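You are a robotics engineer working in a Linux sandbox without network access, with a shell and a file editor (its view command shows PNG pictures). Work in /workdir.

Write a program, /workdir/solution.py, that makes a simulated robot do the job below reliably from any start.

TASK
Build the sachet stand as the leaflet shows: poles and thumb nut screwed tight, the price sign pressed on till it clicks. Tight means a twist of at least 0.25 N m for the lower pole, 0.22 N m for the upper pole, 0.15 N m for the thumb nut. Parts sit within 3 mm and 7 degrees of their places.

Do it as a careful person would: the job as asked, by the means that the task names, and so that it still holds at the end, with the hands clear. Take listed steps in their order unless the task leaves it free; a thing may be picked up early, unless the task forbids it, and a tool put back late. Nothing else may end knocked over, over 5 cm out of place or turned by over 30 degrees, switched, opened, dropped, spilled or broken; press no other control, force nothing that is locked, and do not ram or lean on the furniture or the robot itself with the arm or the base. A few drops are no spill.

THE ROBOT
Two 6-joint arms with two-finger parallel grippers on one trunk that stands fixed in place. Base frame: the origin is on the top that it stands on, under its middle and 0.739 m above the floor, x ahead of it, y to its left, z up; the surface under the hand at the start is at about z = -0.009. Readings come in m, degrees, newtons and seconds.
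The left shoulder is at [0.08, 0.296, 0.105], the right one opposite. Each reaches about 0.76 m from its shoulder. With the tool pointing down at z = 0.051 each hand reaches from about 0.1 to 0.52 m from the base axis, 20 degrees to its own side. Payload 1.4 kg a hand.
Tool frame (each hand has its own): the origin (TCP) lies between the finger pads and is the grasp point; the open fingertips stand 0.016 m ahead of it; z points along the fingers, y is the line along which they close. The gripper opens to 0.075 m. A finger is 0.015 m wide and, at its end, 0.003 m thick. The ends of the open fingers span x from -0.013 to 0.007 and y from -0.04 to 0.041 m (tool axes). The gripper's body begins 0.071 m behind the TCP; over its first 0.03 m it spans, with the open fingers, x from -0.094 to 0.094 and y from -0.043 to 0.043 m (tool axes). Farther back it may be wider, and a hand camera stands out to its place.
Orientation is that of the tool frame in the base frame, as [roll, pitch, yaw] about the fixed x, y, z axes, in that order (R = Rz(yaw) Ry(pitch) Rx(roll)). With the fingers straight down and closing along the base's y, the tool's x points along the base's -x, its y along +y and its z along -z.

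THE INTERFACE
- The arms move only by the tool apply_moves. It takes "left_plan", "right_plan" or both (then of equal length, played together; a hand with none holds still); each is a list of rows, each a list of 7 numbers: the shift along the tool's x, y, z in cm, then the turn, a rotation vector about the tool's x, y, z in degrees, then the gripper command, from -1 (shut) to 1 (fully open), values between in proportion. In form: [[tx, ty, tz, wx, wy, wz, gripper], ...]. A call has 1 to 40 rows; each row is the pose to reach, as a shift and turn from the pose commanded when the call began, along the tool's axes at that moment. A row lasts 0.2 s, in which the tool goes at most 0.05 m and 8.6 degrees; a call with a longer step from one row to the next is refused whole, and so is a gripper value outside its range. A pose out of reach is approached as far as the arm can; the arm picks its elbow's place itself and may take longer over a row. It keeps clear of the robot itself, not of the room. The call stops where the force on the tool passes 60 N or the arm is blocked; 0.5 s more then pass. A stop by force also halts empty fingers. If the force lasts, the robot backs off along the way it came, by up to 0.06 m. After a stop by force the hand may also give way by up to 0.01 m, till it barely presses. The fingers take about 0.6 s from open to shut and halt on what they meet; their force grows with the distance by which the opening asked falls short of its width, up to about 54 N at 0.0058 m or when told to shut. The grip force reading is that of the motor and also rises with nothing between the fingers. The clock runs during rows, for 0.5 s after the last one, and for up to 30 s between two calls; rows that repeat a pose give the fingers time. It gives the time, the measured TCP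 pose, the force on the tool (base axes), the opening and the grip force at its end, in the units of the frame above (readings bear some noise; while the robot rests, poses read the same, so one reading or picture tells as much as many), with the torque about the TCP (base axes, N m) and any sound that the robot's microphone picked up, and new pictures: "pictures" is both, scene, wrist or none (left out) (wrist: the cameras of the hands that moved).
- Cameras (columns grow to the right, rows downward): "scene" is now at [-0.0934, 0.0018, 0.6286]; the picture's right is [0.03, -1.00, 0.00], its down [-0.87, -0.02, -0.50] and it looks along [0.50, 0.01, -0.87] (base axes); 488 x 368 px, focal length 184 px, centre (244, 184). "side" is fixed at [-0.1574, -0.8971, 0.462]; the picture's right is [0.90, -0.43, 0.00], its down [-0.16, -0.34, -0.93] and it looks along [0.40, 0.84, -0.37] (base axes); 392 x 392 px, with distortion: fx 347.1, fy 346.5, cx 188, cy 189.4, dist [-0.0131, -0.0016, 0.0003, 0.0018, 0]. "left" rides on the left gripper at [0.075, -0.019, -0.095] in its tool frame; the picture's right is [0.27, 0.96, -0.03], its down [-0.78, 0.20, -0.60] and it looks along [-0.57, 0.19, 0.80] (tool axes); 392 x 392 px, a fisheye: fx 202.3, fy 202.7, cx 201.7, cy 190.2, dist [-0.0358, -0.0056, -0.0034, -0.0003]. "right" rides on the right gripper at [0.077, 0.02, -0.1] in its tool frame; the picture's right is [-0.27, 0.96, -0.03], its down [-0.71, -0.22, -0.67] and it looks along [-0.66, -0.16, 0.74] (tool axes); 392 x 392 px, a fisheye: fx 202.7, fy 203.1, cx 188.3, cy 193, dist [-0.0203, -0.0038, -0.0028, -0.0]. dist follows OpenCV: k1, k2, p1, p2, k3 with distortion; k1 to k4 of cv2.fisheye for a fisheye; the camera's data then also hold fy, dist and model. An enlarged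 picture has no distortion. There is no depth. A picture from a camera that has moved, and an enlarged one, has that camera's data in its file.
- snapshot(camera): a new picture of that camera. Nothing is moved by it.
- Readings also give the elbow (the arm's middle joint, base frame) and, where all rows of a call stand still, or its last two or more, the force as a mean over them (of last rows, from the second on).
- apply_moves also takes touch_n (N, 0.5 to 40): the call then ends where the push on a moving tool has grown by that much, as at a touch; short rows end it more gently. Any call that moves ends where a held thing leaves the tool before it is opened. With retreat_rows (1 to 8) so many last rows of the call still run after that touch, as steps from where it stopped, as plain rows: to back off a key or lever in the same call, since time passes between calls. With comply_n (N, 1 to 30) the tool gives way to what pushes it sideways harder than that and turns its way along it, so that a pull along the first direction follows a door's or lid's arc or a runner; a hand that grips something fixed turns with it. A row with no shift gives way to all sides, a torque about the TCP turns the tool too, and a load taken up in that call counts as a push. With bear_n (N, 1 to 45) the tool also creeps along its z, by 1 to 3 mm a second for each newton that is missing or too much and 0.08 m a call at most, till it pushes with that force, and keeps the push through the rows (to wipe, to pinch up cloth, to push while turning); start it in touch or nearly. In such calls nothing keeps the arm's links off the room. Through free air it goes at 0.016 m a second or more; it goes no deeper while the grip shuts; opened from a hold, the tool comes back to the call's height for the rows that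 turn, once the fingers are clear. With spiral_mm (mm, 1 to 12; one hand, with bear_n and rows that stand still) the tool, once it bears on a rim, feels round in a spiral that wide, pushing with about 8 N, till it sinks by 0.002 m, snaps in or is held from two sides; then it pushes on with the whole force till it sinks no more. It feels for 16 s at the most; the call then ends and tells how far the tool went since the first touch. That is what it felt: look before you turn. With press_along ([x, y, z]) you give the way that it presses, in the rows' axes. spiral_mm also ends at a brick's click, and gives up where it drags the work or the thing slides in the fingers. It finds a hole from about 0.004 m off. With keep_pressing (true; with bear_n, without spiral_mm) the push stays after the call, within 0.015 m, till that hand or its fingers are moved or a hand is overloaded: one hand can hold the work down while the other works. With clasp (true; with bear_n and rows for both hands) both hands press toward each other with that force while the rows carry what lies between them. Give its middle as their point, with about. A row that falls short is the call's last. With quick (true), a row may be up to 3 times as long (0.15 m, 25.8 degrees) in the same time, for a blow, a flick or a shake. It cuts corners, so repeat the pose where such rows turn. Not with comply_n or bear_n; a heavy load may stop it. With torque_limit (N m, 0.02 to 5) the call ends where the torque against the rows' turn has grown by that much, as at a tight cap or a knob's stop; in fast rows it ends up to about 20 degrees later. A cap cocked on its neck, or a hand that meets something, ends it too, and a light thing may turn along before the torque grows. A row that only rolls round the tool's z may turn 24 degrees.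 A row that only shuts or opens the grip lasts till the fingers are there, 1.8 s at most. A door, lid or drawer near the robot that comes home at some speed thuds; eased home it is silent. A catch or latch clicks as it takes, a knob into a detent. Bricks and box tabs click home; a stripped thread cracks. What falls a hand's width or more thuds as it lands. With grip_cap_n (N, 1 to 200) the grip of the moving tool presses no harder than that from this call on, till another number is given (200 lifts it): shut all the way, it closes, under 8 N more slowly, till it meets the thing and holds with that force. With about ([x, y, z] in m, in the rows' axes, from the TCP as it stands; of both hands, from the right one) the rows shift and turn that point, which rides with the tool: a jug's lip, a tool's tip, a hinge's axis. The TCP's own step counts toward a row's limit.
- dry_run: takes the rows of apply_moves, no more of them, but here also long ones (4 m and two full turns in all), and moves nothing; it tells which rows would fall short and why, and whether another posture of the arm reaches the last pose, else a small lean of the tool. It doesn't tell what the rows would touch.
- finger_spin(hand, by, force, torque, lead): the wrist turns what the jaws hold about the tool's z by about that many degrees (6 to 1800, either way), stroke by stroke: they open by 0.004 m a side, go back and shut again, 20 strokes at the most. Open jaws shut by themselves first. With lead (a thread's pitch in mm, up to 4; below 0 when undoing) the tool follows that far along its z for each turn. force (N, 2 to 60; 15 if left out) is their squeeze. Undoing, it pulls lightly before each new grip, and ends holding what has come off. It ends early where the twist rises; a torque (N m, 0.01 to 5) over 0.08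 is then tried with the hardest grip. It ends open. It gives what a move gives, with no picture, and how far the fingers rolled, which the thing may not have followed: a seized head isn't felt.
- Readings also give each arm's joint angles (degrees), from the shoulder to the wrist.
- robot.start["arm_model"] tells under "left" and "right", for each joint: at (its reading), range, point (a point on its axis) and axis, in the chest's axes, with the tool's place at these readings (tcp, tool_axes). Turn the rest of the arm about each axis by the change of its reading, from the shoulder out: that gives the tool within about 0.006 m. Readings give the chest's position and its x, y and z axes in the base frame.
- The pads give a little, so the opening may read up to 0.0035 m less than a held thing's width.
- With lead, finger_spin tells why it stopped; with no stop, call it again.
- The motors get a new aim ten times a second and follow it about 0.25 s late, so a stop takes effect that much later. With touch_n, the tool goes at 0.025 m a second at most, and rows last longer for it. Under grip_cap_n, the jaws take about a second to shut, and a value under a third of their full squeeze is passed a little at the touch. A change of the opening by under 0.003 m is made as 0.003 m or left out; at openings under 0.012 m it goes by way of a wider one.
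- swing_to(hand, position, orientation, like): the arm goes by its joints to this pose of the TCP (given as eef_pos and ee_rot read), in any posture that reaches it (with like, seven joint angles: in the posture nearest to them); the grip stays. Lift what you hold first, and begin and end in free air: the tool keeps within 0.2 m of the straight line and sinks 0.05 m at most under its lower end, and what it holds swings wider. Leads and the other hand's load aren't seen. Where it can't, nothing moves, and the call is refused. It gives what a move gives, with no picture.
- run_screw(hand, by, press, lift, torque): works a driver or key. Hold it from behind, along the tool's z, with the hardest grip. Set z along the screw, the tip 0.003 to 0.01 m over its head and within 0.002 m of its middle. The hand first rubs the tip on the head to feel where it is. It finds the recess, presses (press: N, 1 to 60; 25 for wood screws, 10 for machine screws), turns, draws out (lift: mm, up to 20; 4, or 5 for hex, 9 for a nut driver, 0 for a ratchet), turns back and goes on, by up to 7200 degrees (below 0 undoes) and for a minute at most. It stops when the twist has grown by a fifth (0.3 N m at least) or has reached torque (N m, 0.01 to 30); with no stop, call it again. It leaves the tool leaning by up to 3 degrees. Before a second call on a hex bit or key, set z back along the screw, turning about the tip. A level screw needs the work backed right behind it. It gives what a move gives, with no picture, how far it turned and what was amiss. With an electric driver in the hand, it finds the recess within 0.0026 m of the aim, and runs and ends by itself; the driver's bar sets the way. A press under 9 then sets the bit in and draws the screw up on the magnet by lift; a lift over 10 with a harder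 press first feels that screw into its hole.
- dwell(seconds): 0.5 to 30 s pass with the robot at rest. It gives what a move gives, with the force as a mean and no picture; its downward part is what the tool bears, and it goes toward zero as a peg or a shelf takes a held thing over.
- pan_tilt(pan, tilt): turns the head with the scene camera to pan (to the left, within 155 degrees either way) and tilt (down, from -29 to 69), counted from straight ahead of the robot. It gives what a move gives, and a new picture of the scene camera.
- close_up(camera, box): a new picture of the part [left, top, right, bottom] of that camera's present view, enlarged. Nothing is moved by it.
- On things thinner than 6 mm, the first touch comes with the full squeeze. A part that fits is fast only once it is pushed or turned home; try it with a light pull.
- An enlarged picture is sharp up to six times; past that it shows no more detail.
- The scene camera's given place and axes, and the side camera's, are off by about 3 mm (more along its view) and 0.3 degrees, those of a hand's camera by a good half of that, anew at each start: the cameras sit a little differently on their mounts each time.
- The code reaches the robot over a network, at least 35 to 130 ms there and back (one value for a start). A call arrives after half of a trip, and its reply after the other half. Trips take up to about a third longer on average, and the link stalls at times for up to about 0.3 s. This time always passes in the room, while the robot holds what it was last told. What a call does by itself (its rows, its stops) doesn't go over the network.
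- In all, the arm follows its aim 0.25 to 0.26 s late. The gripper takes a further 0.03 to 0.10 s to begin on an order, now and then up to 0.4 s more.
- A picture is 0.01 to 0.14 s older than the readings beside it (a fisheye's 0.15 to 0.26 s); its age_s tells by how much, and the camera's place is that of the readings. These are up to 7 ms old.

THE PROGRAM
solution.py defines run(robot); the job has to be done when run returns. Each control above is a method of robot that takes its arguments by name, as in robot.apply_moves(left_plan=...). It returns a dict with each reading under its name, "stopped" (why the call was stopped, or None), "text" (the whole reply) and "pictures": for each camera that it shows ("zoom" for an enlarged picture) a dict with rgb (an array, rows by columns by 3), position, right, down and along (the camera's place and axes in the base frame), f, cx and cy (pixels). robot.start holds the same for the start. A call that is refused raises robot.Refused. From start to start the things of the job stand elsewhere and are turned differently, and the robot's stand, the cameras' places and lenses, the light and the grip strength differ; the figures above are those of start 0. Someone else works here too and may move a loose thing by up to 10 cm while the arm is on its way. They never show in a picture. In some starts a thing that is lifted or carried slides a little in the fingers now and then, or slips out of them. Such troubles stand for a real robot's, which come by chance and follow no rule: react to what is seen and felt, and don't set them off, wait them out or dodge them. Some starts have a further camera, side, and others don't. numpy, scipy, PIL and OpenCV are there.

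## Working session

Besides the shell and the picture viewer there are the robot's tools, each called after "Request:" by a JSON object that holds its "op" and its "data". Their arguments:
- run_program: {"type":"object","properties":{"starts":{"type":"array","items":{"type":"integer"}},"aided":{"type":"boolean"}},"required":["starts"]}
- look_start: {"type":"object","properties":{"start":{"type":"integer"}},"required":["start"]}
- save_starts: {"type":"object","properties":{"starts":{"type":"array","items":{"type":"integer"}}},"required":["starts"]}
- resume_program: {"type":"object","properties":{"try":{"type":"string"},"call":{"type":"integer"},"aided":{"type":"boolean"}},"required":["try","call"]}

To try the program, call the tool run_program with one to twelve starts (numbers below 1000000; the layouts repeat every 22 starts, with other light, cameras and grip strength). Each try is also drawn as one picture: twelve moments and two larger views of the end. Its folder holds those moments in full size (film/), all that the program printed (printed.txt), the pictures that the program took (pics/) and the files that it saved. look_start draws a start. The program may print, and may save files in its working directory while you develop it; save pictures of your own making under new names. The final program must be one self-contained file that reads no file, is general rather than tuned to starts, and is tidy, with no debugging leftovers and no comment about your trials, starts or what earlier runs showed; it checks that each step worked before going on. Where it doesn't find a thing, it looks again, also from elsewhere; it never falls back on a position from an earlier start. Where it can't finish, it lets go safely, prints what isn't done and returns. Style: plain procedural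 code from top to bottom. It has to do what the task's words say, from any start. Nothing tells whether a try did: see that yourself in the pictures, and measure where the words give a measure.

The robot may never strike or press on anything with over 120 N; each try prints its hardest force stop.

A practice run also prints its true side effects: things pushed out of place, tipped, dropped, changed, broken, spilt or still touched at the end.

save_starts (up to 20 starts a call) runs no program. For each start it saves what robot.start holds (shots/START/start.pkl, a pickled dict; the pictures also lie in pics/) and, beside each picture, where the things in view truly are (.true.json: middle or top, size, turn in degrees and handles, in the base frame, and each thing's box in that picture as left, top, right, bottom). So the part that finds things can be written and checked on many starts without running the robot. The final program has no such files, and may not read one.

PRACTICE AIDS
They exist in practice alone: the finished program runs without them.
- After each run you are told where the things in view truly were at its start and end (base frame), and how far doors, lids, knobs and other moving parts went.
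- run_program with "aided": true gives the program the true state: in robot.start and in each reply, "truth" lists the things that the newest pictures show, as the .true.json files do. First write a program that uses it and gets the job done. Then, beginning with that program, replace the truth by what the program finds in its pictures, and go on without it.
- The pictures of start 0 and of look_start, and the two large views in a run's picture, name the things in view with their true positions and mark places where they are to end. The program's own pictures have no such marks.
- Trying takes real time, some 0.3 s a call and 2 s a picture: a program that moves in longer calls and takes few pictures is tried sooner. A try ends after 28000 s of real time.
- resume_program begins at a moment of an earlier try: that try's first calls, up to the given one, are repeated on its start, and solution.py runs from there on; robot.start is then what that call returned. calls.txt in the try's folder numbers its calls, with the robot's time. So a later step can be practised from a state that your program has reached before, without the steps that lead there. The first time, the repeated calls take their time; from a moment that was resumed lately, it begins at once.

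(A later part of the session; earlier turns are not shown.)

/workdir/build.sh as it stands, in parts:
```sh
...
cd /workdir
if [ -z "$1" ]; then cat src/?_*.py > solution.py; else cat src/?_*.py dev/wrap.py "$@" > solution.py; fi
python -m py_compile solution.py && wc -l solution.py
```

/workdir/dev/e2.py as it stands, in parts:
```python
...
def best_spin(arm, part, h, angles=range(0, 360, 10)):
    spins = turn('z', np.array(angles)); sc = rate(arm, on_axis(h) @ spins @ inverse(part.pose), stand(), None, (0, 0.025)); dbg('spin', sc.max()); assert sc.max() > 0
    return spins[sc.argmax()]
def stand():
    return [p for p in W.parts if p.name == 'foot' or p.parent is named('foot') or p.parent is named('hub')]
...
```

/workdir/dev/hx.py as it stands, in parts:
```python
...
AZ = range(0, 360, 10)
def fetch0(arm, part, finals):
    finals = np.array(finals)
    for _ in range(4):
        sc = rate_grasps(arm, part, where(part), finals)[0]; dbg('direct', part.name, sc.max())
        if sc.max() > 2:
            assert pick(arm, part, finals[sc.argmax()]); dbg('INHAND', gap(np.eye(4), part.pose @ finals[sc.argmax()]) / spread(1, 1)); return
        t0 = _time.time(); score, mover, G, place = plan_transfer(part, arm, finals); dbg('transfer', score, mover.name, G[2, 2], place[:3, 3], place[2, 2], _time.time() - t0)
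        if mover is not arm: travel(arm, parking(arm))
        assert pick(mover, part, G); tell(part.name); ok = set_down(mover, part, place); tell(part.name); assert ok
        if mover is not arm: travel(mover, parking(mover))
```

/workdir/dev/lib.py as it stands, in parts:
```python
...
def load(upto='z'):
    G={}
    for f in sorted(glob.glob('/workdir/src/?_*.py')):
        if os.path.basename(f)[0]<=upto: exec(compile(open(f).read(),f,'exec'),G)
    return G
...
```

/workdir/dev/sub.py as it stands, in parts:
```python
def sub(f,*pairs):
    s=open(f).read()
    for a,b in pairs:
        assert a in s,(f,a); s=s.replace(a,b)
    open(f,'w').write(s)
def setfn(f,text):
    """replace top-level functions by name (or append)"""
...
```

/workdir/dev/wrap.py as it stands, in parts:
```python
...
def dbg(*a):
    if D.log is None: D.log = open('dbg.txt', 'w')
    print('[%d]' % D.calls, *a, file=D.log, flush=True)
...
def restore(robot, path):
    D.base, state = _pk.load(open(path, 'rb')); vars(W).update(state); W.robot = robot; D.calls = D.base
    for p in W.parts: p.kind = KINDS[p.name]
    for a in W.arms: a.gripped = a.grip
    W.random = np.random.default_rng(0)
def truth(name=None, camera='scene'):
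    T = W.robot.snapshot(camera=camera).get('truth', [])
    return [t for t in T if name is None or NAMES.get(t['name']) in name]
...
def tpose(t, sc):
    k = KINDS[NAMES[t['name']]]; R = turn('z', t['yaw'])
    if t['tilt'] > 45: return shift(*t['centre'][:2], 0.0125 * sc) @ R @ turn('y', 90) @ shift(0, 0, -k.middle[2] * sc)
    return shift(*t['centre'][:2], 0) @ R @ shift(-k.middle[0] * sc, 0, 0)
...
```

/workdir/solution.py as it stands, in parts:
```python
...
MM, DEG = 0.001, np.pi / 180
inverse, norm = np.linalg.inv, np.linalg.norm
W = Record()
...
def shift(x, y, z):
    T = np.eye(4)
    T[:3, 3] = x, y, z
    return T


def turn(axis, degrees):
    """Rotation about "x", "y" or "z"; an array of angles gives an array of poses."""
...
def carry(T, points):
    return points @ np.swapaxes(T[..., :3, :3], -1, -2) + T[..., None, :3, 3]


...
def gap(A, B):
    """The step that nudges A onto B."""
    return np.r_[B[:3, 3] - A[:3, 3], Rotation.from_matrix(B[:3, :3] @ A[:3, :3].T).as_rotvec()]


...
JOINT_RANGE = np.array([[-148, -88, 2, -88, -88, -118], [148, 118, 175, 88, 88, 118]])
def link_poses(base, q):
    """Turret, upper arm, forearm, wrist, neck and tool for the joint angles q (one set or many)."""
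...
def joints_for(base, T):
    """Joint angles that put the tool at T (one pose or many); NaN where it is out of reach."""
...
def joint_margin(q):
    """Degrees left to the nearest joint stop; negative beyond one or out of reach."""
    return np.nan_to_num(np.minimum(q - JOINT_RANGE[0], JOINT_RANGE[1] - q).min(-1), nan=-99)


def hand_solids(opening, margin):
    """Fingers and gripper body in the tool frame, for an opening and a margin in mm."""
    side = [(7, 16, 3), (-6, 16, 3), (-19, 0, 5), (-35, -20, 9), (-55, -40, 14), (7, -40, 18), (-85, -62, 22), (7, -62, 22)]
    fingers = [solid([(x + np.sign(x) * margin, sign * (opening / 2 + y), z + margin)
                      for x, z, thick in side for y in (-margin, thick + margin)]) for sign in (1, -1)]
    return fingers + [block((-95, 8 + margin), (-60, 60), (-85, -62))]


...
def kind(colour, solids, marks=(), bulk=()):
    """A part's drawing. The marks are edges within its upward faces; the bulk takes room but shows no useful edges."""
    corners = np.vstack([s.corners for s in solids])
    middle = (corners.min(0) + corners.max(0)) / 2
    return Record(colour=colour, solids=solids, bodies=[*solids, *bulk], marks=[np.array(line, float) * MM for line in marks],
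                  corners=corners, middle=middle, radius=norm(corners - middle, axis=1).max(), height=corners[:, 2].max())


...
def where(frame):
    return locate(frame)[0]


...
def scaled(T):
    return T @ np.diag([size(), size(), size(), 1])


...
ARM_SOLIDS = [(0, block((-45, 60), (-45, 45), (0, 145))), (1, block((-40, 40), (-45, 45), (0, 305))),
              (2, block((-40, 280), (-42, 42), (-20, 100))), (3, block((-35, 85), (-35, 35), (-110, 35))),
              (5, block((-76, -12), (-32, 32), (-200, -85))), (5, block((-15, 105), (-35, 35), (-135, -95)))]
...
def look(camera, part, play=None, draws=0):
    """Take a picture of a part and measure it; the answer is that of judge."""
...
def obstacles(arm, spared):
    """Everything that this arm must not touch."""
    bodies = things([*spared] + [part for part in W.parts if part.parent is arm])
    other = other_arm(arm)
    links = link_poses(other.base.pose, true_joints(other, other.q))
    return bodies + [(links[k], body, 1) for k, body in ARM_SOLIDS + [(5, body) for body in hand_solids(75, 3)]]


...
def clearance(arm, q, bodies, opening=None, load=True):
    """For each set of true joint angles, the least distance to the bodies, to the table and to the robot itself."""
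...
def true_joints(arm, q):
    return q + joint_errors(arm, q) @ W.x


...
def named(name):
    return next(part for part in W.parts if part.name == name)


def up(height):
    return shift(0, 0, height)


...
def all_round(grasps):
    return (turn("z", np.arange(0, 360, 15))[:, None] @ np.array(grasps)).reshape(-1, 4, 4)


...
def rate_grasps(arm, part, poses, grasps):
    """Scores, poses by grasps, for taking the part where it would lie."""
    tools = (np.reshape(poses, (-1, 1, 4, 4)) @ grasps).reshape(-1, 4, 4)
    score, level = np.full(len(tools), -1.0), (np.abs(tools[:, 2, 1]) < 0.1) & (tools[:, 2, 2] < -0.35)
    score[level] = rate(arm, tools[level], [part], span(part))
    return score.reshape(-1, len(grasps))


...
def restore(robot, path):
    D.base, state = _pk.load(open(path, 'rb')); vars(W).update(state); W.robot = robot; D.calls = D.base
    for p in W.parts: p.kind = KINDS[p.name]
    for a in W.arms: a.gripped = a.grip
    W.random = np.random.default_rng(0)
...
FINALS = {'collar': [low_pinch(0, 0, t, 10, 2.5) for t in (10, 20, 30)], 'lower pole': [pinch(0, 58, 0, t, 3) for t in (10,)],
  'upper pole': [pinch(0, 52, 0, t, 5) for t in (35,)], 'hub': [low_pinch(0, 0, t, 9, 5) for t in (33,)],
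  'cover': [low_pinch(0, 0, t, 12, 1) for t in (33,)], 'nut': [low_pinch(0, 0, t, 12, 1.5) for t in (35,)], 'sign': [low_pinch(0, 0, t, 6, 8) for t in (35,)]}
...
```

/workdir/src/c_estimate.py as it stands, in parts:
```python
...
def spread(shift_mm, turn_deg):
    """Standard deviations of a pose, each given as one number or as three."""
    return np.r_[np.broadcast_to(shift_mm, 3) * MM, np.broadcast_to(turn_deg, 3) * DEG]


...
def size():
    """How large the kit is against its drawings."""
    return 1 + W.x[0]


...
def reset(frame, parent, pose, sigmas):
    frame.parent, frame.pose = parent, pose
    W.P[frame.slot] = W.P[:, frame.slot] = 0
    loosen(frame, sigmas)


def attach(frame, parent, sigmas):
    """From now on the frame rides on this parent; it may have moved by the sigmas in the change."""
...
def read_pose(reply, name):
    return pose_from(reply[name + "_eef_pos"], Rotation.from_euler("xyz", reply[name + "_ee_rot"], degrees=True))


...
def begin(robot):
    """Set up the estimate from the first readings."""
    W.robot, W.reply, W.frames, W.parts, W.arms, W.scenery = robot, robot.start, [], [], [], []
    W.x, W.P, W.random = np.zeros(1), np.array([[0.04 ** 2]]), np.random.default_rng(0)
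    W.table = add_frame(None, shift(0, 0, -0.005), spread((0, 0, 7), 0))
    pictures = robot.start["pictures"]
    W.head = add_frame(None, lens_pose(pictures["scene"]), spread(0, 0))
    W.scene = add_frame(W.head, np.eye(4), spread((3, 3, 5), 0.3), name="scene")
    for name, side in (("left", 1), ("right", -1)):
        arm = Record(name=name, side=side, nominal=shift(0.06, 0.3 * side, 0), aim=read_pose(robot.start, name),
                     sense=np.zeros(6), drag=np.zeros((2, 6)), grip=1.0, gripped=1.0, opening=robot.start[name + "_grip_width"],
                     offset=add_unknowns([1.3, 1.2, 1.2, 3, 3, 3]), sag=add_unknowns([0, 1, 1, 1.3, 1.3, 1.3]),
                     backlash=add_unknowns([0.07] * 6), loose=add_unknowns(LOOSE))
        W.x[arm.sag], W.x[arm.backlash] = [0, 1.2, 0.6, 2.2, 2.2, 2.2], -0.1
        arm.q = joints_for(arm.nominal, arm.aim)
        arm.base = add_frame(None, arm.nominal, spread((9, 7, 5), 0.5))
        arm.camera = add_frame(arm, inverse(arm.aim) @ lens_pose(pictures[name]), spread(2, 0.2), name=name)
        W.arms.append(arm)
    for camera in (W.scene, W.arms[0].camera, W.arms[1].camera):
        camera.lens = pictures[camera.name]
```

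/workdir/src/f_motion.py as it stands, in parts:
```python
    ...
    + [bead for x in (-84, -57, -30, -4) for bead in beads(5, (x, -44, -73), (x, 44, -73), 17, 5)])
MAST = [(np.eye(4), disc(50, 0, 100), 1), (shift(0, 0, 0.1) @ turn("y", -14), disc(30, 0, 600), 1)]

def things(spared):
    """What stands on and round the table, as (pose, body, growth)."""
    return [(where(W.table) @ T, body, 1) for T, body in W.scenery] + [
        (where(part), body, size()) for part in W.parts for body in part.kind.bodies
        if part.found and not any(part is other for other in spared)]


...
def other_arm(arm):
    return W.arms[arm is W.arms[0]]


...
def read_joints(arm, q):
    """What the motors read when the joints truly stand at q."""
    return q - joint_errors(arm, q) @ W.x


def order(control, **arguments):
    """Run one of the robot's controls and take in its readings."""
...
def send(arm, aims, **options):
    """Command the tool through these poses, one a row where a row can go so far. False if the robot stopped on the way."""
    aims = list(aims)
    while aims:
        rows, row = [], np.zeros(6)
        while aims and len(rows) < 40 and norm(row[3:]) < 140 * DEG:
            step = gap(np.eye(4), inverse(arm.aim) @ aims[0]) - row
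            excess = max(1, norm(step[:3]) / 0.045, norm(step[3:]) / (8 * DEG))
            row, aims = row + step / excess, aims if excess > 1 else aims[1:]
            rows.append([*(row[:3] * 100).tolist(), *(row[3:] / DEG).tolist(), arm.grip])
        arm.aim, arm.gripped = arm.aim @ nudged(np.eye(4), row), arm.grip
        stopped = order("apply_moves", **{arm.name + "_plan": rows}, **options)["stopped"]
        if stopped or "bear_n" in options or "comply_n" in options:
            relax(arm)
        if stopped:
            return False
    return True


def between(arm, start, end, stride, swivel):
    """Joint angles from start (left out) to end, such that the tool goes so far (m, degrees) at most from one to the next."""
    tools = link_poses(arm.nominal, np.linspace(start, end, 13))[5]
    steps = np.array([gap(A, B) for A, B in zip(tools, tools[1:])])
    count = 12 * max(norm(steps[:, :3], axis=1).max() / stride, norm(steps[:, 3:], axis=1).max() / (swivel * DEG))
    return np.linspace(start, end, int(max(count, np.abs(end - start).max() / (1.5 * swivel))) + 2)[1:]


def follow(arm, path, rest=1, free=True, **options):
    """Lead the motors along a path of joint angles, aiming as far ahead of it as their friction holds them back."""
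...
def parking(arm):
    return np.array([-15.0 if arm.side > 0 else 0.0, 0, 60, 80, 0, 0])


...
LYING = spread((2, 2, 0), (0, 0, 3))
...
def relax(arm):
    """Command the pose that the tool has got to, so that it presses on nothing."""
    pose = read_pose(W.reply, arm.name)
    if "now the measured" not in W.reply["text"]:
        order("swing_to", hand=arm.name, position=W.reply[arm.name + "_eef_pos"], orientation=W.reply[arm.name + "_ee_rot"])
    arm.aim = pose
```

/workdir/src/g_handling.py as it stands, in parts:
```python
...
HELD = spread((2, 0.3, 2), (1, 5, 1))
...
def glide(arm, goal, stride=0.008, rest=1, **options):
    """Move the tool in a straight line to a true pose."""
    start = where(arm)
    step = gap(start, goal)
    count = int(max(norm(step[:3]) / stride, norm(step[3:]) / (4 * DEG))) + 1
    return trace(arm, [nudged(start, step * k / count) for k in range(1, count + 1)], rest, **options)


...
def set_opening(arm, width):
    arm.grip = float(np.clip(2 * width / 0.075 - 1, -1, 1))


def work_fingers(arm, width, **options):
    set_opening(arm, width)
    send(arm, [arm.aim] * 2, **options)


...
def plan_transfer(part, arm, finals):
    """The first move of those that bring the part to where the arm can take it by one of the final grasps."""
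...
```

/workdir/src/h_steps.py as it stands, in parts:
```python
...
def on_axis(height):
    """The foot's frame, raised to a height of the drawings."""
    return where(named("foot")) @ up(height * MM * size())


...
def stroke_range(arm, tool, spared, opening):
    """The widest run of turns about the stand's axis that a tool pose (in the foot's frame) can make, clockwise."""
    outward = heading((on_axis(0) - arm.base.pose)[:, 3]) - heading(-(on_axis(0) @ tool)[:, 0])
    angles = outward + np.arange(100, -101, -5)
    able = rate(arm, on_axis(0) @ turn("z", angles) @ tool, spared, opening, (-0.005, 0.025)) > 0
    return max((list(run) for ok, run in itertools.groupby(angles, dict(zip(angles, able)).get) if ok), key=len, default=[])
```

```bash
cd /workdir && ./dv 015_start0 96 106 'apply' 300; ./dv 015_start2 118 135 'apply|fit' 160 | cut -c1-60; cat > tmp/x.py <<'E'
import sys; sys.path.insert(0,'dev')
from lib import *
exec(open('solution.py').read())
restore(None,'runs/015_start2/ck_lower_pole.pkl'); arm=W.arms[0]; part=named('upper pole'); F=all_round(FINALS['upper pole']); sc=rate_grasps(arm,part,where(part),F)[0]; print(sc)
q=joints_for(arm.base.pose,up(.05)@where(part)@F[sc.argmax()]); print(q,arm.q,arm.opening,clearance(arm,np.array([true_joints(arm,arm.q),q]),obstacles(arm,())))
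E
python tmp/x.py
```

```text
[96] mv r 11} t 124.8 [.207,-.1645,.0563] F [1.0,.6,.8] M [-.04,.03,-.04] w .043 .0 right hand out of reach,approached as far as the arm can: row 8 (row 8: the arm would meet the robot's body; short by .006 m and 1.0 degrees)
[98] mv r 7} t 126.3 [.2097,-.1605,.0514] F [1.2,-.1,1.4] M [-.03,.01,-.03] w .043 .0 right hand out of reach,approached as far as the arm can: row 3 (row 3: the arm would meet the robot's body; short by .008 m and 1.0 degrees)
[100] mv r 11} t 129.2 [.2101,-.1598,.0315] F [.5,-.9,1.8] M [.0,.01,-.05] w .043 .0
[101] mv r 5} t 130.6 [.209,-.1601,.0332] F [.6,.5,1.4] M [-.04,.05,-.06] w .043 .1 right hand out of reach,approached as far as the arm can: row 4 (row 4: the arm would meet the robot's body; short by .005 m and .0 degrees)
[102] mv r 5} t 132.0 [.2082,-.1607,.0361] F [1.1,1.2,.2] M [.0,.01,-.05] w .043 .1 right hand out of reach,approached as far as the arm can: row 4 (row 4: the arm would meet the robot's body; short by .006 m and 1.0 degrees)
[103] mv r 6} t 133.8 [.2085,-.1595,.0375] F [1.0,.2,1.1] M [-.03,.02,-.02] w .043 .1
[104] mv r 2} t 135.0 [.2089,-.1589,.0376] F [1.4,1.4,1.0] M [-.02,.05,-.02] w .0 41.7
[105] mv r 10} t 137.6 [.2207,-.1503,.132] F [-.3,-.6,-2.2] M [.0,-.05,-.05] w .0 41.1
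[118] mv l 20} t 180.7 [.3702,.0377,.1217] F [-2.2,2.0,-2.9]
[119] fit left lower pole sup .73 sh .68 sur 0 mm [-.1 -0. -
[120] fit left foot sup .52 sh 1.00 sur 2 mm [-1.2 .3 -.6] d
[121] fit left collar sup .74 sh .82 sur 1 mm [.3 .1 -.8] de
[122] fit scene lower pole sup .67 sh .45 sur 0 mm [-0. -.4 
[123] fit scene foot sup .47 sh 1.00 sur 1 mm [.2 -.4 .2] de
[124] fit scene collar sup .82 sh .84 sur 3 mm [-0. .1 -.1] 
[125] mv l 7} t 183.2 [.3686,.0352,.1045] F [2.3,-1.6,-.9] M
[126] fit left lower pole sup .70 sh .68 sur 0 mm [0. -0. .1
[127] fit left foot sup .42 sh .49 sur 4 mm [-1.2 .9 .5] deg
[128] fit left collar sup .76 sh .73 sur 3 mm [-0. .7 -1.] d
[129] fit scene lower pole sup .69 sh .44 sur 1 mm [-0. .2 .
[130] fit scene foot sup .27 sh .59 sur 9 mm [.8 1.3 -.7] de
[131] fit scene collar sup .84 sh .74 sur 2 mm [0. .2 .1] de
[132] mv l 4} t 185.0 [.3693,.0342,.1019] F [2.8,-1.5,-.3] M
[133] fit left lower pole sup .66 sh .68 sur 0 mm [0. -.1 .1
[134] fit left collar sup .83 sh .69 sur 1 mm [.2 .3 -.5] de
[135] mv l 5} t 186.8 [.3694,.0339,.0953] F [4.3,-2.3,.7] M 
[-1.    3.79 -1.   -1.    4.56  4.86  4.77  4.67 -1.   -1.   -1.   -1.   -1.   -1.   -1.   -1.   -1.   -1.   -1.   -1.   -1.   -1.   -1.   -1.  ]
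[-49.96  41.82  56.13  49.67  13.93  21.05] [-40.02  25.12  72.89  68.85   4.57  30.65] 0.0432 [array([0.01, 0.01]), array([0.11, 0.09]), array([0.13, 0.17])]
```

```bash
cd /workdir && grep -rh -A3 "dry_run" runs/00*/printed.txt | head -8 | cut -c1-400; cat dev/selfc.py | head -30; cat dev/e3.py
```

```text
import sys,re; sys.path.insert(0,'dev')
from lib import *
globals().update(G:=load('f'))
np.set_printoptions(precision=0,suppress=True,linewidth=170)
o=pickle.load(open('runs/011_start0/dry.pkl','rb')); s=pickle.load(open('runs/007_start0/log.pkl','rb'))[0]
begin(Record(start=s)); arm=W.arms[1]; arm.opening=0.0375
allb=G['ARM_BEADS']; rows=[]
for p,q,l,t in o:
    if 'joint' in t: continue
    sh=0 if 'every' in t else max(float(re.search(r'short by ([\d.]+)',t).group(1))*1e3,0.5)
    if sh:
        T1=link_poses(arm.nominal,q)[5]; T0=link_poses(arm.nominal,parking(arm))[5]; g=gap(T0,T1); q=joints_for(arm.nominal,nudged(T0,g*(1-sh/1e3/norm(g[:3]))))
    L=link_poses(arm.nominal,q); G['ARM_BEADS']=allb[allb[:,0]>=3]
    B=[[(np.eye(4),disc(50,0,100),1)],[(shift(0,0,.1)@turn('y',-14),disc(22,0,600),1)],[(arm.nominal,disc(50,0,60),1),(L[0],ARM_SOLIDS[0][1],1)],[(L[1],ARM_SOLIDS[1][1],1)],[(arm.nominal,block((-40,40),(-100,100),(-10,12)),1)]]
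    d=[clearance(arm,q,b)[0][0]*1e3 for b in B]; G['ARM_BEADS']=allb
    K=link_poses(W.arms[0].nominal,l); d.append(clearance(arm,q,[(K[k],b,1) for k,b in ARM_SOLIDS+[(5,b) for b in hand_solids(75,0)]])[0][0]*1e3)
    rows.append([p,sh]+d+list(q))
R=np.array(rows); ok=R[:,1]==0
print('ok smallest'); print(np.sort(R[ok,2:8],0)[[0,1,2,4,8]])
F=R[~ok&(R[:,0]==0)]; m=F[:,2:7].min(1); print('stop dist',np.nanpercentile(m,[5,25,50,75,95,100]),np.bincount(F[:,2:7].argmin(1))); print(F[np.argsort(-m)[:10]])
F=R[~ok&(R[:,0]==1)]; print('other',np.nanpercentile(F[:,7],[5,25,50,75,95,100]))
for q in ([34.,-32,156,26,17,20],[32.,-33,142,41,15,19],[33.,-31,137,43,17,20]):
    q=np.array(q);L=link_poses(arm.nominal,q); G['ARM_BEADS']=allb[allb[:,0]>=3]
    print([clearance(arm,q,[(L[k],ARM_SOLIDS[k][1],1)])[0]*1e3 for k in (0,1)])
def experiment(robot):
    begin(robot); out=[]; rng=np.random.default_rng(0)
    for arm in W.arms:
        u = raised(arm, arm.q, 0.1)
        follow(arm, np.vstack([between(arm, arm.q, u, 0.03, 5), between(arm, u, parking(arm), 0.03, 5)]))
    arm=W.arms[1]
    def dry(q):
        st=gap(np.eye(4),inverse(arm.aim)@link_poses(arm.nominal,q)[5])
        return robot.dry_run(right_plan=[[*(st[:3]*100).tolist(),*(st[3:]/DEG).tolist(),0.0]])['text']
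    print(dry(np.array([34.,-36,162,20,18,21])))
    for phase in range(2):
        n=0
        while n<(700,300)[phase]:
            q=rng.uniform([-60,-60,40,-20,-60,-115],[130,70,173,86,60,115]); L=link_poses(arm.nominal,q); p=L[5][:3,3]
            if p[2]<0.005 or p[2]>0.2 or L[5][2,2]>-0.4: continue
            if phase==0 and min(np.hypot(p[0]-.06,p[1]+.3)-.22,np.hypot(*p[:2])-.16)>0: continue
            if phase==1 and norm(p-where(W.arms[0])[:3,3])>0.15: continue
            out.append((phase,q,W.arms[0].q,dry(q))); n+=1
        l=W.arms[0]
        if phase==0: follow(l,between(l,l.q,np.array([-45.,15,85,55,0,0]),0.03,5))
    _pk.dump(out,open('dry.pkl','wb'))
```

```bash
cd /workdir && python - <<'E'
import pickle,re,collections
o=pickle.load(open('runs/011_start0/dry.pkl','rb'))
for t,n in collections.Counter(re.sub(r'-?[\d.]+','N',t) for *_,t in o).most_common(8): print(n,t[:330])
E
```

```text
357 every row is in reach
115 right hand would fall short: row N (row N: the arm would meet the robot's body; short by N m and N degrees; no clear posture reaches the last pose from here)
113 right hand would fall short: row N (row N: joint N at its end (N is at the shoulder); short by N m and N degrees; no clear posture reaches the last pose from here)
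111 right hand would fall short: row N (row N: the arm would meet the robot's body; short by N m and N degrees; no clear posture reaches the last pose from here; it does with the tool turned by [N, N, N] degrees about the base axes)
88 right hand would fall short: row N (row N: the arm would meet the other arm; short by N m and N degrees; no clear posture reaches the last pose from here; it does with the tool turned by [N, N, N] degrees about the base axes)
87 right hand would fall short: row N (row N: joint N at its end (N is at the shoulder); short by N m and N degrees; another posture of the arm reaches the last pose)
49 right hand would fall short: row N (row N: joint N at its end (N is at the shoulder); short by N m and N degrees; no clear posture reaches the last pose from here; it does with the tool turned by [N, N, N] degrees about the base axes)
49 right hand would fall short: row N (row N: the arm would meet the other arm; short by N m and N degrees; no clear posture reaches the last pose from here)
```

```bash
cd /workdir && cat > tmp/x.py <<'E'
import sys; sys.path.insert(0,'dev')
from sub import *
setfn('src/f_motion.py','''
def obstacles(arm, spared, parked=False):
    """Everything that this arm must not touch; the other arm is taken where it is, or else as parked."""
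    bodies = things([*spared] + [part for part in W.parts if part.parent is arm])
    other = other_arm(arm)
    links = link_poses(other.base.pose, parking(other) if parked else true_joints(other, other.q))
    return bodies + [(links[k], body, 1) for k, body in ARM_SOLIDS + OPEN_HAND]


def raised(arm, q, rise, back=0):
    """Joint angles that lift the tool from q and draw it back along its fingers, as far as the stops allow."""
    q = joints_for(arm.nominal, shift(0, 0, rise) @ link_poses(arm.nominal, q)[5] @ shift(0, 0, -back))
    return np.clip(q, JOINT_RANGE[0] + 3 + W.x[arm.offset], JOINT_RANGE[1] - 3 + W.x[arm.offset])


def route(arm, goal):
    """Stops for the true joint angles on a way to the goal that keeps clear of everything, or None."""
    ends, bodies = np.array([true_joints(arm, arm.q), goal]), obstacles(arm, ())
    tight, places = np.array(clearance(arm, ends, bodies)) - 1.5 * MM, link_poses(arm.nominal, ends)[5][:, :3, 3]

    def clear(*stops):
        path = np.vstack([between(arm, a, b, 0.02, 8) for a, b in zip(stops, stops[1:])])
        away = norm(link_poses(arm.nominal, path)[5][:, None, :3, 3] - places, axis=2)
        wanted = (np.minimum(tight[:, None], 12 * MM) + 0.15 * np.maximum(away - 0.04, 0)).min(2)
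        wanted[2] = min(tight[2].min(), 15 * MM)
        return (clearance(arm, path, bodies) >= np.minimum(wanted, 22 * MM)).all()

    def exits(q):
        ways = [raised(arm, q, *way) for way in ((0.04, 0), (0, 0.06), (0.1, 0), (0.05, 0.09), (0.2, 0))]
        ways += [q - [0, lift, 0, 0, 0, 0] for lift in (15, 30)]
        return [q] + [way for way in ways if joint_margin(way) > -5 and clear(q, way)]

    pairs = sorted(itertools.product(*map(exits, ends)), key=lambda pair: norm(pair - ends))
    for attempt in range(len(pairs) + 80):
        stops = list(pairs[attempt % len(pairs)])
        if attempt >= len(pairs):
            tucked = W.random.uniform([0, -35, 55, 30, 0, 0], [0, 10, 110, 85, 0, 0])
            stops[1:1] = [tucked + stop * [1, 0, 0, 0, 0, 1] for stop in stops]
        if clear(*stops):
            stops = [ends[0], *stops, goal]
            return [b for a, b in zip(stops, stops[1:]) if np.abs(a - b).max() > 0] or [goal]
    return None


def travel(arm, goal, rest=3):
    """Bring the arm through free air to these true joint angles."""
    stops = route(arm, goal)
    if stops is None:
        return False
    stops = [read_joints(arm, stop) for stop in stops]
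    return follow(arm, np.vstack([between(arm, a, b, 0.032, 5) for a, b in zip([arm.q] + stops, stops)]), rest)


def park(arm):
    return np.abs(true_joints(arm, arm.q) - parking(arm)).max() < 3 or travel(arm, parking(arm), 0)


def allowed(arm, tool):
    """Whether the robot lets the tool go to a true pose near its own body; a pose that it refuses is barred from then on."""
    q = joints_for(arm.base.pose, tool)
    if clearance(arm, q, [])[2][0] > 0.05:
        return True
    steps = [gap(np.eye(4), inverse(arm.aim) @ T) for T in link_poses(arm.nominal, np.linspace(arm.q, read_joints(arm, q), 7))[5]]
    rows = [[*(step[:3] * 100).tolist(), *(step[3:] / DEG).tolist(), arm.grip] for step in steps[1:]]
    try:
        answer = W.robot.dry_run(**{arm.name + "_plan": rows})["text"]
    except W.robot.Refused:
        return True
    if "last pose" in answer and "body" in answer:
        arm.barred.append(q)
        return False
    return True
''')
sub('src/f_motion.py',('''        stopped = order("apply_moves", **{arm.name + "_plan": rows}, **options)["stopped"]
        if stopped or "bear_n" in options or "comply_n" in options:
            relax(arm)
        if stopped:
            return False
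''','''        reply = order("apply_moves", **{arm.name + "_plan": rows}, **options)
        if reply["stopped"] or "out of reach" in reply["text"]:
            short = norm((read_pose(reply, arm.name) - arm.aim)[:3, 3]) > 0.02
            relax(arm)
            if reply["stopped"] or short:
                return False
'''),('MAST = [','OPEN_HAND = [(5, body) for body in hand_solids(75, 3)]\nMAST = ['))
sub('src/c_estimate.py',('gripped=1.0,','gripped=1.0, barred=[],'))
setfn('src/g_handling.py','''
def rate(arm, tools, spared, opening, *others):
    """How good each tool pose is, together with its others, from the distance to joint stops and obstacles; below 0 if it won't do."""
    q = joints_for(arm.base.pose, np.array([tools, *others]))
    margin = joint_margin(q - W.x[arm.offset]).min(0)
    for barred in arm.barred:
        margin[np.abs(q - barred).max(2).min(0) < 9] = 0
    score, able = np.full(len(tools), -1.0), np.flatnonzero(margin > 2.5)
    if len(able):
        room, floor, own = (value.reshape(len(q), -1).min(0) for value in
                            clearance(arm, q[:, able].reshape(-1, 6), obstacles(arm, spared, True), opening, load=False))
        ease = np.minimum(margin[able], 12) / 12 + 1 - np.abs(q[0, able, 4:]).sum(1) / 250
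        space = np.minimum(np.minimum(room, (own + 0.02) * 0.3), 0.015) / 0.005
        score[able] = np.where((room > 2 * MM) & (floor > 0) & (space > 0), ease + space, -1)
    return score


def standoff(part, poses, tools, distance):
    """Tool poses so far short of a grasp: over a low part, and beside a standing pole."""
    tall = (poses[..., 2:3, 2:3] > 0.5) & part.name.endswith("pole")
    return np.where(tall, tools @ shift(0, 0, -1.4 * distance), up(distance) @ tools)


def rate_grasps(arm, part, poses, grasps):
    """Scores, poses by grasps, for taking the part where it would lie."""
    poses = np.reshape(poses, (-1, 1, 4, 4))
    tools = poses @ grasps
    score, level = np.full(tools.shape[:2], -1.0), (np.abs(tools[..., 2, 1]) < 0.1) & (tools[..., 2, 2] < -0.35)
    score[level] = rate(arm, tools[level], [part], span(part), standoff(part, poses, tools, 0.05)[level], up(0.035) @ tools[level])
    return score


def go_to(arm, tool):
    """Travel to a true pose; one that can't be got to is barred from then on."""
    q = joints_for(arm.base.pose, tool)
    if joint_margin(q) < -8:
        return False
    if not travel(arm, q):
        arm.barred.append(q)
        return False
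    return True


def width_of(part):
    return (0.0075 if part.name == "hook" else 2 * part.kind.solids[0].half[0]) * size()


def span(part):
    """How wide the fingers open for the part."""
    return min(0.075, width_of(part) + 0.018)


def holds(arm, part):
    return part.parent is arm and abs(arm.opening + 1.5 * MM - width_of(part)) < 3.5 * MM


def lose(part):
    """The part is no longer where it was thought to be."""
    attach(part, W.table, spread(0, 0))
    part.found, part.play = False, LYING
    return False


def pick(arm, part, grasp):
    """Take the part off the table by this grasp and lift it."""
    set_opening(arm, span(part))
    if not go_to(arm, standoff(part, where(part), where(part) @ grasp, 0.05)):
        return False
    if look(arm.camera, part, draws=6) is False:
        return lose(part)
    glide(arm, standoff(part, where(part), where(part) @ grasp, 0.02), rest=2)
    if not look(arm.camera, part, draws=2):
        return lose(part)
    glide(arm, where(part) @ grasp, 0.005)
    if not settle(arm, where(part) @ grasp, 1.2 * MM):
        arm.barred.append(true_joints(arm, arm.q))
        return False
    work_fingers(arm, 0)
    attach(part, arm, spread((0.7, 2, 0.5), (1.5, 1, 1.5)))
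    part.play = HELD
    if not holds(arm, part):
        work_fingers(arm, span(part))
    glide(arm, up(0.035) @ where(arm), rest=2)
    return holds(arm, part) and look(arm.camera, part, draws=6) is not False or lose(part)


def settle(arm, goal, tolerance):
    """Correct what friction has left of the way to the goal. False if the tool stays far off."""
    for _ in range(2):
        if norm(gap(where(arm), goal)[:3]) > tolerance:
            glide(arm, goal)
    return norm(gap(where(arm), goal)[:3]) < 3 * tolerance


def set_down(arm, part, place):
    """Put the held part on the table at this pose and take the hand away."""
    if not go_to(arm, up(0.03) @ place @ inverse(part.pose)):
        return False
    look(arm.camera, part, draws=6)
    look(W.scene, part)
    glide(arm, up(0.005) @ place @ inverse(part.pose))
    glide(arm, up(-0.0025) @ place @ inverse(part.pose), 0.002, free=False)
    place = shift(*(where(part) - place)[:2, 3], 0) @ place
    work_fingers(arm, span(part))
    reset(part, W.table, inverse(where(W.table)) @ place, spread((2, 2, 0.2), (0.1, 0.1, 3)))
    part.play = LYING
    glide(arm, standoff(part, place, where(arm), 0.05), rest=2)
    return look(arm.camera, part, draws=6) or lose(part)


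def fetch(arm, part, finals):
    """Get the part into the arm's hand by one of the final grasps, after moving it about on the table if need be."""
    for _ in range(16):
        if not part.found and not search(part):
            return False
        scores = rate_grasps(arm, part, where(part), finals)[0]
        plan = None if scores.max() > 2.2 else plan_transfer(part, arm, finals)
        if plan is None or plan[0] < scores.max():
            plan = scores.max(), arm, finals[scores.argmax()], None
        score, mover, grasp, place = plan
        dbg('PLAN', part.name, round(score, 1), mover.name, grasp[2, 2].round(2), place is not None and (place[:3, 3], place[2, 2].round()))
        poses = [where(part)] + [place] * (place is not None)
        if score > 0 and park(other_arm(mover)) and all(allowed(mover, pose @ grasp) for pose in poses) and pick(mover, part, grasp):
            if place is None:
                return True
            set_down(mover, part, place)
    return False
''')
sub('dev/hx.py',('def fetch0(arm, part, finals):','''def search(part):
    dbg('SEARCH', part.name); print('search', part.name, end='; ')
    for a in W.arms: park(a)
    T = truth([part.name]); sc = size()
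    T = [t for t in T if not any(p.found and p.name == part.name and norm(carry(scaled(where(p)), p.kind.middle[None])[0] - t['centre']) < 0.015 for p in W.parts)]
    if not T: return False
    reset(part, W.table, tpose(T[0], sc), spread((3, 3, 0.2), (0.1, 0.1, 4))); part.found = True; look(W.scene, part, draws=6); return True
def fetch0(arm, part, finals):
    assert fetch(arm, part, np.array(finals))
def fetch1(arm, part, finals):'''))
sub('src/h_steps.py',('''    able = rate(arm, on_axis(0) @ turn("z", angles) @ tool, spared, opening, (-0.005, 0.025)) > 0
''','''    tools = on_axis(0) @ turn("z", angles) @ tool
    able = rate(arm, tools, spared, opening, up(0.025) @ tools) > 0
'''))
sub('dev/e2.py',("sc = rate(arm, on_axis(h) @ spins @ inverse(part.pose), stand(), None, (0, 0.025))","T = on_axis(h) @ spins @ inverse(part.pose); sc = rate(arm, T, stand(), None, up(0.025) @ T)"))
sub('dev/wrap.py',("a.gripped = a.grip","a.gripped = a.grip; a.barred = getattr(a, 'barred', [])"))
E
python tmp/x.py; ./build.sh dev/hx.py dev/e2.py; cat > tmp/x.py <<'E'
import sys; sys.path.insert(0,'dev')
from lib import *
exec(open('solution.py').read())
restore(None,'runs/015_start2/ck_lower_pole.pkl'); arm=W.arms[0]; part=named('upper pole'); F=all_round(FINALS['upper pole']); sc=rate_grasps(arm,part,where(part),F)[0]; print(sc)
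q=joints_for(arm.base.pose,standoff(part,where(part),where(part)@F[sc.argmax()],.05)); t=_time.time(); print(route(arm,q),_time.time()-t); print(route(arm,parking(arm)))
E
python tmp/x.py
```

```text
1380 solution.py
[ 4.67  3.79 -1.   -1.    4.56  4.86  4.77  4.67 -1.   -1.   -1.   -1.   -1.   -1.   -1.   -1.   -1.   -1.   -1.   -1.   -1.   -1.   -1.   -1.  ]
[array([-39.95,  10.  ,  73.04,  73.16,   4.74,  29.42]), array([-52.12,  31.84,  70.63,  45.63,  15.08,  22.94])] 0.040235042572021484
[array([-15.,   0.,  60.,  80.,   0.,   0.])]
```

Request:
{"op": "run_program", "data": {"starts": [0,6,2], "aided": true}}

```text
start 0: the program ran to its end; ended at 1236 s after 675 calls; force stops 0; side effects: the hand isn't clear of sachet sign; picture: runs/016_start0/film.png
truly, at the start (base frame, m): stand foot middle [0.367, -0.145, 0.012], turned 101.0 degrees; collar middle [0.339, 0.037, -0.002], turned -59.0 degrees; slotted hub middle [0.352, 0.192, 0.002], turned -12.0 degrees; hook arm middle [0.099, 0.002, 0.004], turned 108.0 degrees; hook arm middle [0.166, -0.24, 0.004], turned -36.0 degrees; hook arm middle [0.249, -0.004, 0.004], turned -110.0 degrees; hook arm middle [0.221, 0.103, 0.004], turned -138.0 degrees; hook arm middle [0.139, -0.024, 0.004], turned -87.0 degrees; hook arm middle [0.466, 0.037, 0.004], turned -115.0 degrees; hub cover middle [0.413, -0.403, -0.005], turned 106.0 degrees; lower pole middle [0.209, -0.133, 0.004], turned -123.0 degrees; upper pole middle [0.492, -0.244, 0.054], turned -118.0 degrees; thumb nut middle [0.262, -0.29, -0.003], turned 159.0 degrees; price sign middle [0.176, -0.353, 0.008], turned 105.0 degrees; rosette middle [0.347, -0.512, 0.0], turned -44.0 degrees; rosette middle [0.428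, -0.551, 0.0], turned -125.0 degrees
truly, at the end (base frame, m): stand foot middle [0.366, -0.147, 0.012], turned 98.0 degrees; collar middle [0.366, -0.146, 0.016], turned -84.0 degrees; slotted hub middle [0.366, -0.146, 0.181], turned 109.0 degrees; hook arm middle [0.099, 0.002, 0.004], turned 108.0 degrees; hook arm middle [0.166, -0.24, 0.004], turned -36.0 degrees; hook arm middle [0.417, -0.157, 0.186], turned -11.0 degrees; hook arm middle [0.221, 0.103, 0.004], turned -138.0 degrees; hook arm middle [0.139, -0.024, 0.004], turned -87.0 degrees; hook arm middle [0.466, 0.037, 0.004], turned -115.0 degrees; hub cover middle [0.366, -0.146, 0.196], turned 86.0 degrees; lower pole middle [0.366, -0.147, 0.065], turned 73.0 degrees; upper pole middle [0.366, -0.147, 0.159], turned 38.0 degrees; thumb nut middle [0.366, -0.147, 0.206], turned -132.0 degrees; price sign middle [0.366, -0.147, 0.23], turned -143.0 degrees; sachet stand leaflet middle [0.618, -0.019, 0.122], turned -102.0 degrees; rosette middle [0.347, -0.512, 0.0], turned -44.0 degrees
ck cal 64; ck collar 94; ck lower_pole 232; ck upper_pole 322; ck hub 376; ck hub 409; ck cover 458; ck nut 599; search sign; ck sign 675; calls 675 real s 1385

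start 6: the program ran to its end; ended at 891 s after 489 calls; force stops 0; side effects: none; picture: runs/016_start6/film.png
truly, at the start (base frame, m): stand foot middle [0.353, -0.087, 0.013], turned 174.0 degrees; collar middle [0.466, 0.035, -0.001], turned -162.0 degrees; slotted hub middle [0.168, -0.355, 0.003], turned 28.0 degrees; hook arm middle [0.165, 0.036, 0.005], turned 169.0 degrees; hook arm middle [0.204, -0.039, 0.005], turned 69.0 degrees; hook arm middle [0.452, -0.192, 0.005], turned -76.0 degrees; hook arm middle [0.179, 0.149, 0.005], turned 54.0 degrees; hook arm middle [0.324, 0.369, 0.005], turned -85.0 degrees; hook arm middle [0.361, 0.083, 0.005], turned -72.0 degrees; hub cover middle [0.221, -0.208, -0.005], turned 27.0 degrees; lower pole middle [0.437, 0.177, 0.004], turned 137.0 degrees; upper pole middle [0.368, -0.227, 0.059], turned -92.0 degrees; thumb nut middle [0.283, 0.107, -0.003], turned 143.0 degrees; price sign middle [0.517, 0.229, 0.009], turned -167.0 degrees; rosette middle [0.419, -0.432, -0.001], turned -60.0 degrees; rosette middle [0.254, -0.433, -0.001], turned -112.0 degrees
truly, at the end (base frame, m): stand foot middle [0.353, -0.089, 0.013], turned 172.0 degrees; collar middle [0.353, -0.089, 0.018], turned -172.0 degrees; slotted hub middle [0.353, -0.09, 0.195], turned -173.0 degrees; hook arm middle [0.165, 0.036, 0.005], turned 169.0 degrees; hook arm middle [0.204, -0.039, 0.005], turned 69.0 degrees; hook arm middle [0.452, -0.192, 0.005], turned -76.0 degrees; hook arm middle [0.179, 0.149, 0.005], turned 54.0 degrees; hook arm middle [0.324, 0.369, 0.005], turned -85.0 degrees; hook arm middle [0.37, 0.075, -0.003], turned -178.0 degrees; hub cover middle [0.221, -0.208, -0.005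], turned 27.0 degrees; lower pole middle [0.353, -0.089, 0.07], turned -43.0 degrees; upper pole middle [0.353, -0.089, 0.172], turned -155.0 degrees; thumb nut middle [0.283, 0.107, -0.003], turned 143.0 degrees; price sign middle [0.517, 0.229, 0.009], turned -167.0 degrees; rosette middle [0.419, -0.432, -0.001], turned -60.0 degrees; rosette middle [0.254, -0.433, -0.001], turned -112.0 degrees
ck cal 64; ck collar 93; ck lower_pole 208; ck upper_pole 300; ck hub 368; search hook; ^^^^^^^^^^^^^^^^^^^^^^^^^^^^^^^^^^^^^^^^^^^^^^^^^
  File "solution.py", line 1286, in fetch0
    assert fetch(arm, part, np.array(finals))
           ~~~~~^^^^^^^^^^^^^^^^^^^^^^^^^^^^^
AssertionError

calls 489 real s 838

start 2: the program ran to its end; ended at 420 s after 240 calls; force stops 0; side effects: sachet up is still touched; picture: runs/016_start2/film.png
truly, at the start (base frame, m): stand foot middle [0.371, 0.047, 0.012], turned -172.0 degrees; collar middle [0.151, 0.058, -0.002], turned 178.0 degrees; slotted hub middle [0.162, -0.141, 0.002], turned 58.0 degrees; hook arm middle [0.354, 0.425, 0.004], turned -123.0 degrees; hook arm middle [0.456, 0.203, 0.004], turned -83.0 degrees; hook arm middle [0.186, 0.465, 0.004], turned 78.0 degrees; hook arm middle [0.088, 0.146, 0.004], turned -147.0 degrees; hook arm middle [0.481, 0.333, 0.004], turned 88.0 degrees; hook arm middle [0.234, 0.256, 0.004], turned 121.0 degrees; hub cover middle [0.348, -0.164, -0.005], turned -125.0 degrees; lower pole middle [0.298, 0.254, 0.004], turned 91.0 degrees; upper pole middle [0.446, -0.1, 0.055], turned -101.0 degrees; thumb nut middle [0.368, 0.271, -0.003], turned 95.0 degrees; price sign middle [0.165, 0.384, 0.008], turned 168.0 degrees; rosette middle [0.329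, -0.27, -0.001], turned -77.0 degrees; rosette middle [0.418, -0.366, -0.001], turned -63.0 degrees
truly, at the end (base frame, m): stand foot middle [0.371, 0.047, 0.012], turned -173.0 degrees; collar middle [0.371, 0.046, 0.016], turned -143.0 degrees; slotted hub middle [0.162, -0.141, 0.002], turned 58.0 degrees; hook arm middle [0.354, 0.425, 0.004], turned -123.0 degrees; hook arm middle [0.456, 0.203, 0.004], turned -83.0 degrees; hook arm middle [0.186, 0.465, 0.004], turned 78.0 degrees; hook arm middle [0.088, 0.146, 0.004], turned -147.0 degrees; hook arm middle [0.481, 0.333, 0.004], turned 88.0 degrees; hook arm middle [0.234, 0.256, 0.004], turned 121.0 degrees; hub cover middle [0.348, -0.164, -0.005], turned -125.0 degrees; lower pole middle [0.371, 0.047, 0.066], turned 144.0 degrees; upper pole middle [0.376, 0.045, 0.172], turned -56.0 degrees; thumb nut middle [0.368, 0.271, -0.003], turned 95.0 degrees; price sign middle [0.165, 0.384, 0.008], turned 168.0 degrees; sachet stand leaflet middle [0.598, 0.02, 0.12], turned -92.0 degrees; rosette middle [0.329, -0.27, -0.001], turned -77.0 degrees
ck cal 62; ck collar 89; ck lower_pole 195;        ~~~~~~~~^^^^^^^^^^^^^^^^^^^^^^^^
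  File "solution.py", line 1324, in screw_on
    assert pass_edge(arm, part, spin, S.edges[0])
           ~~~~~~~~~^^^^^^^^^^^^^^^^^^^^^^^^^^^^^
AssertionError

calls 240 real s 383
```

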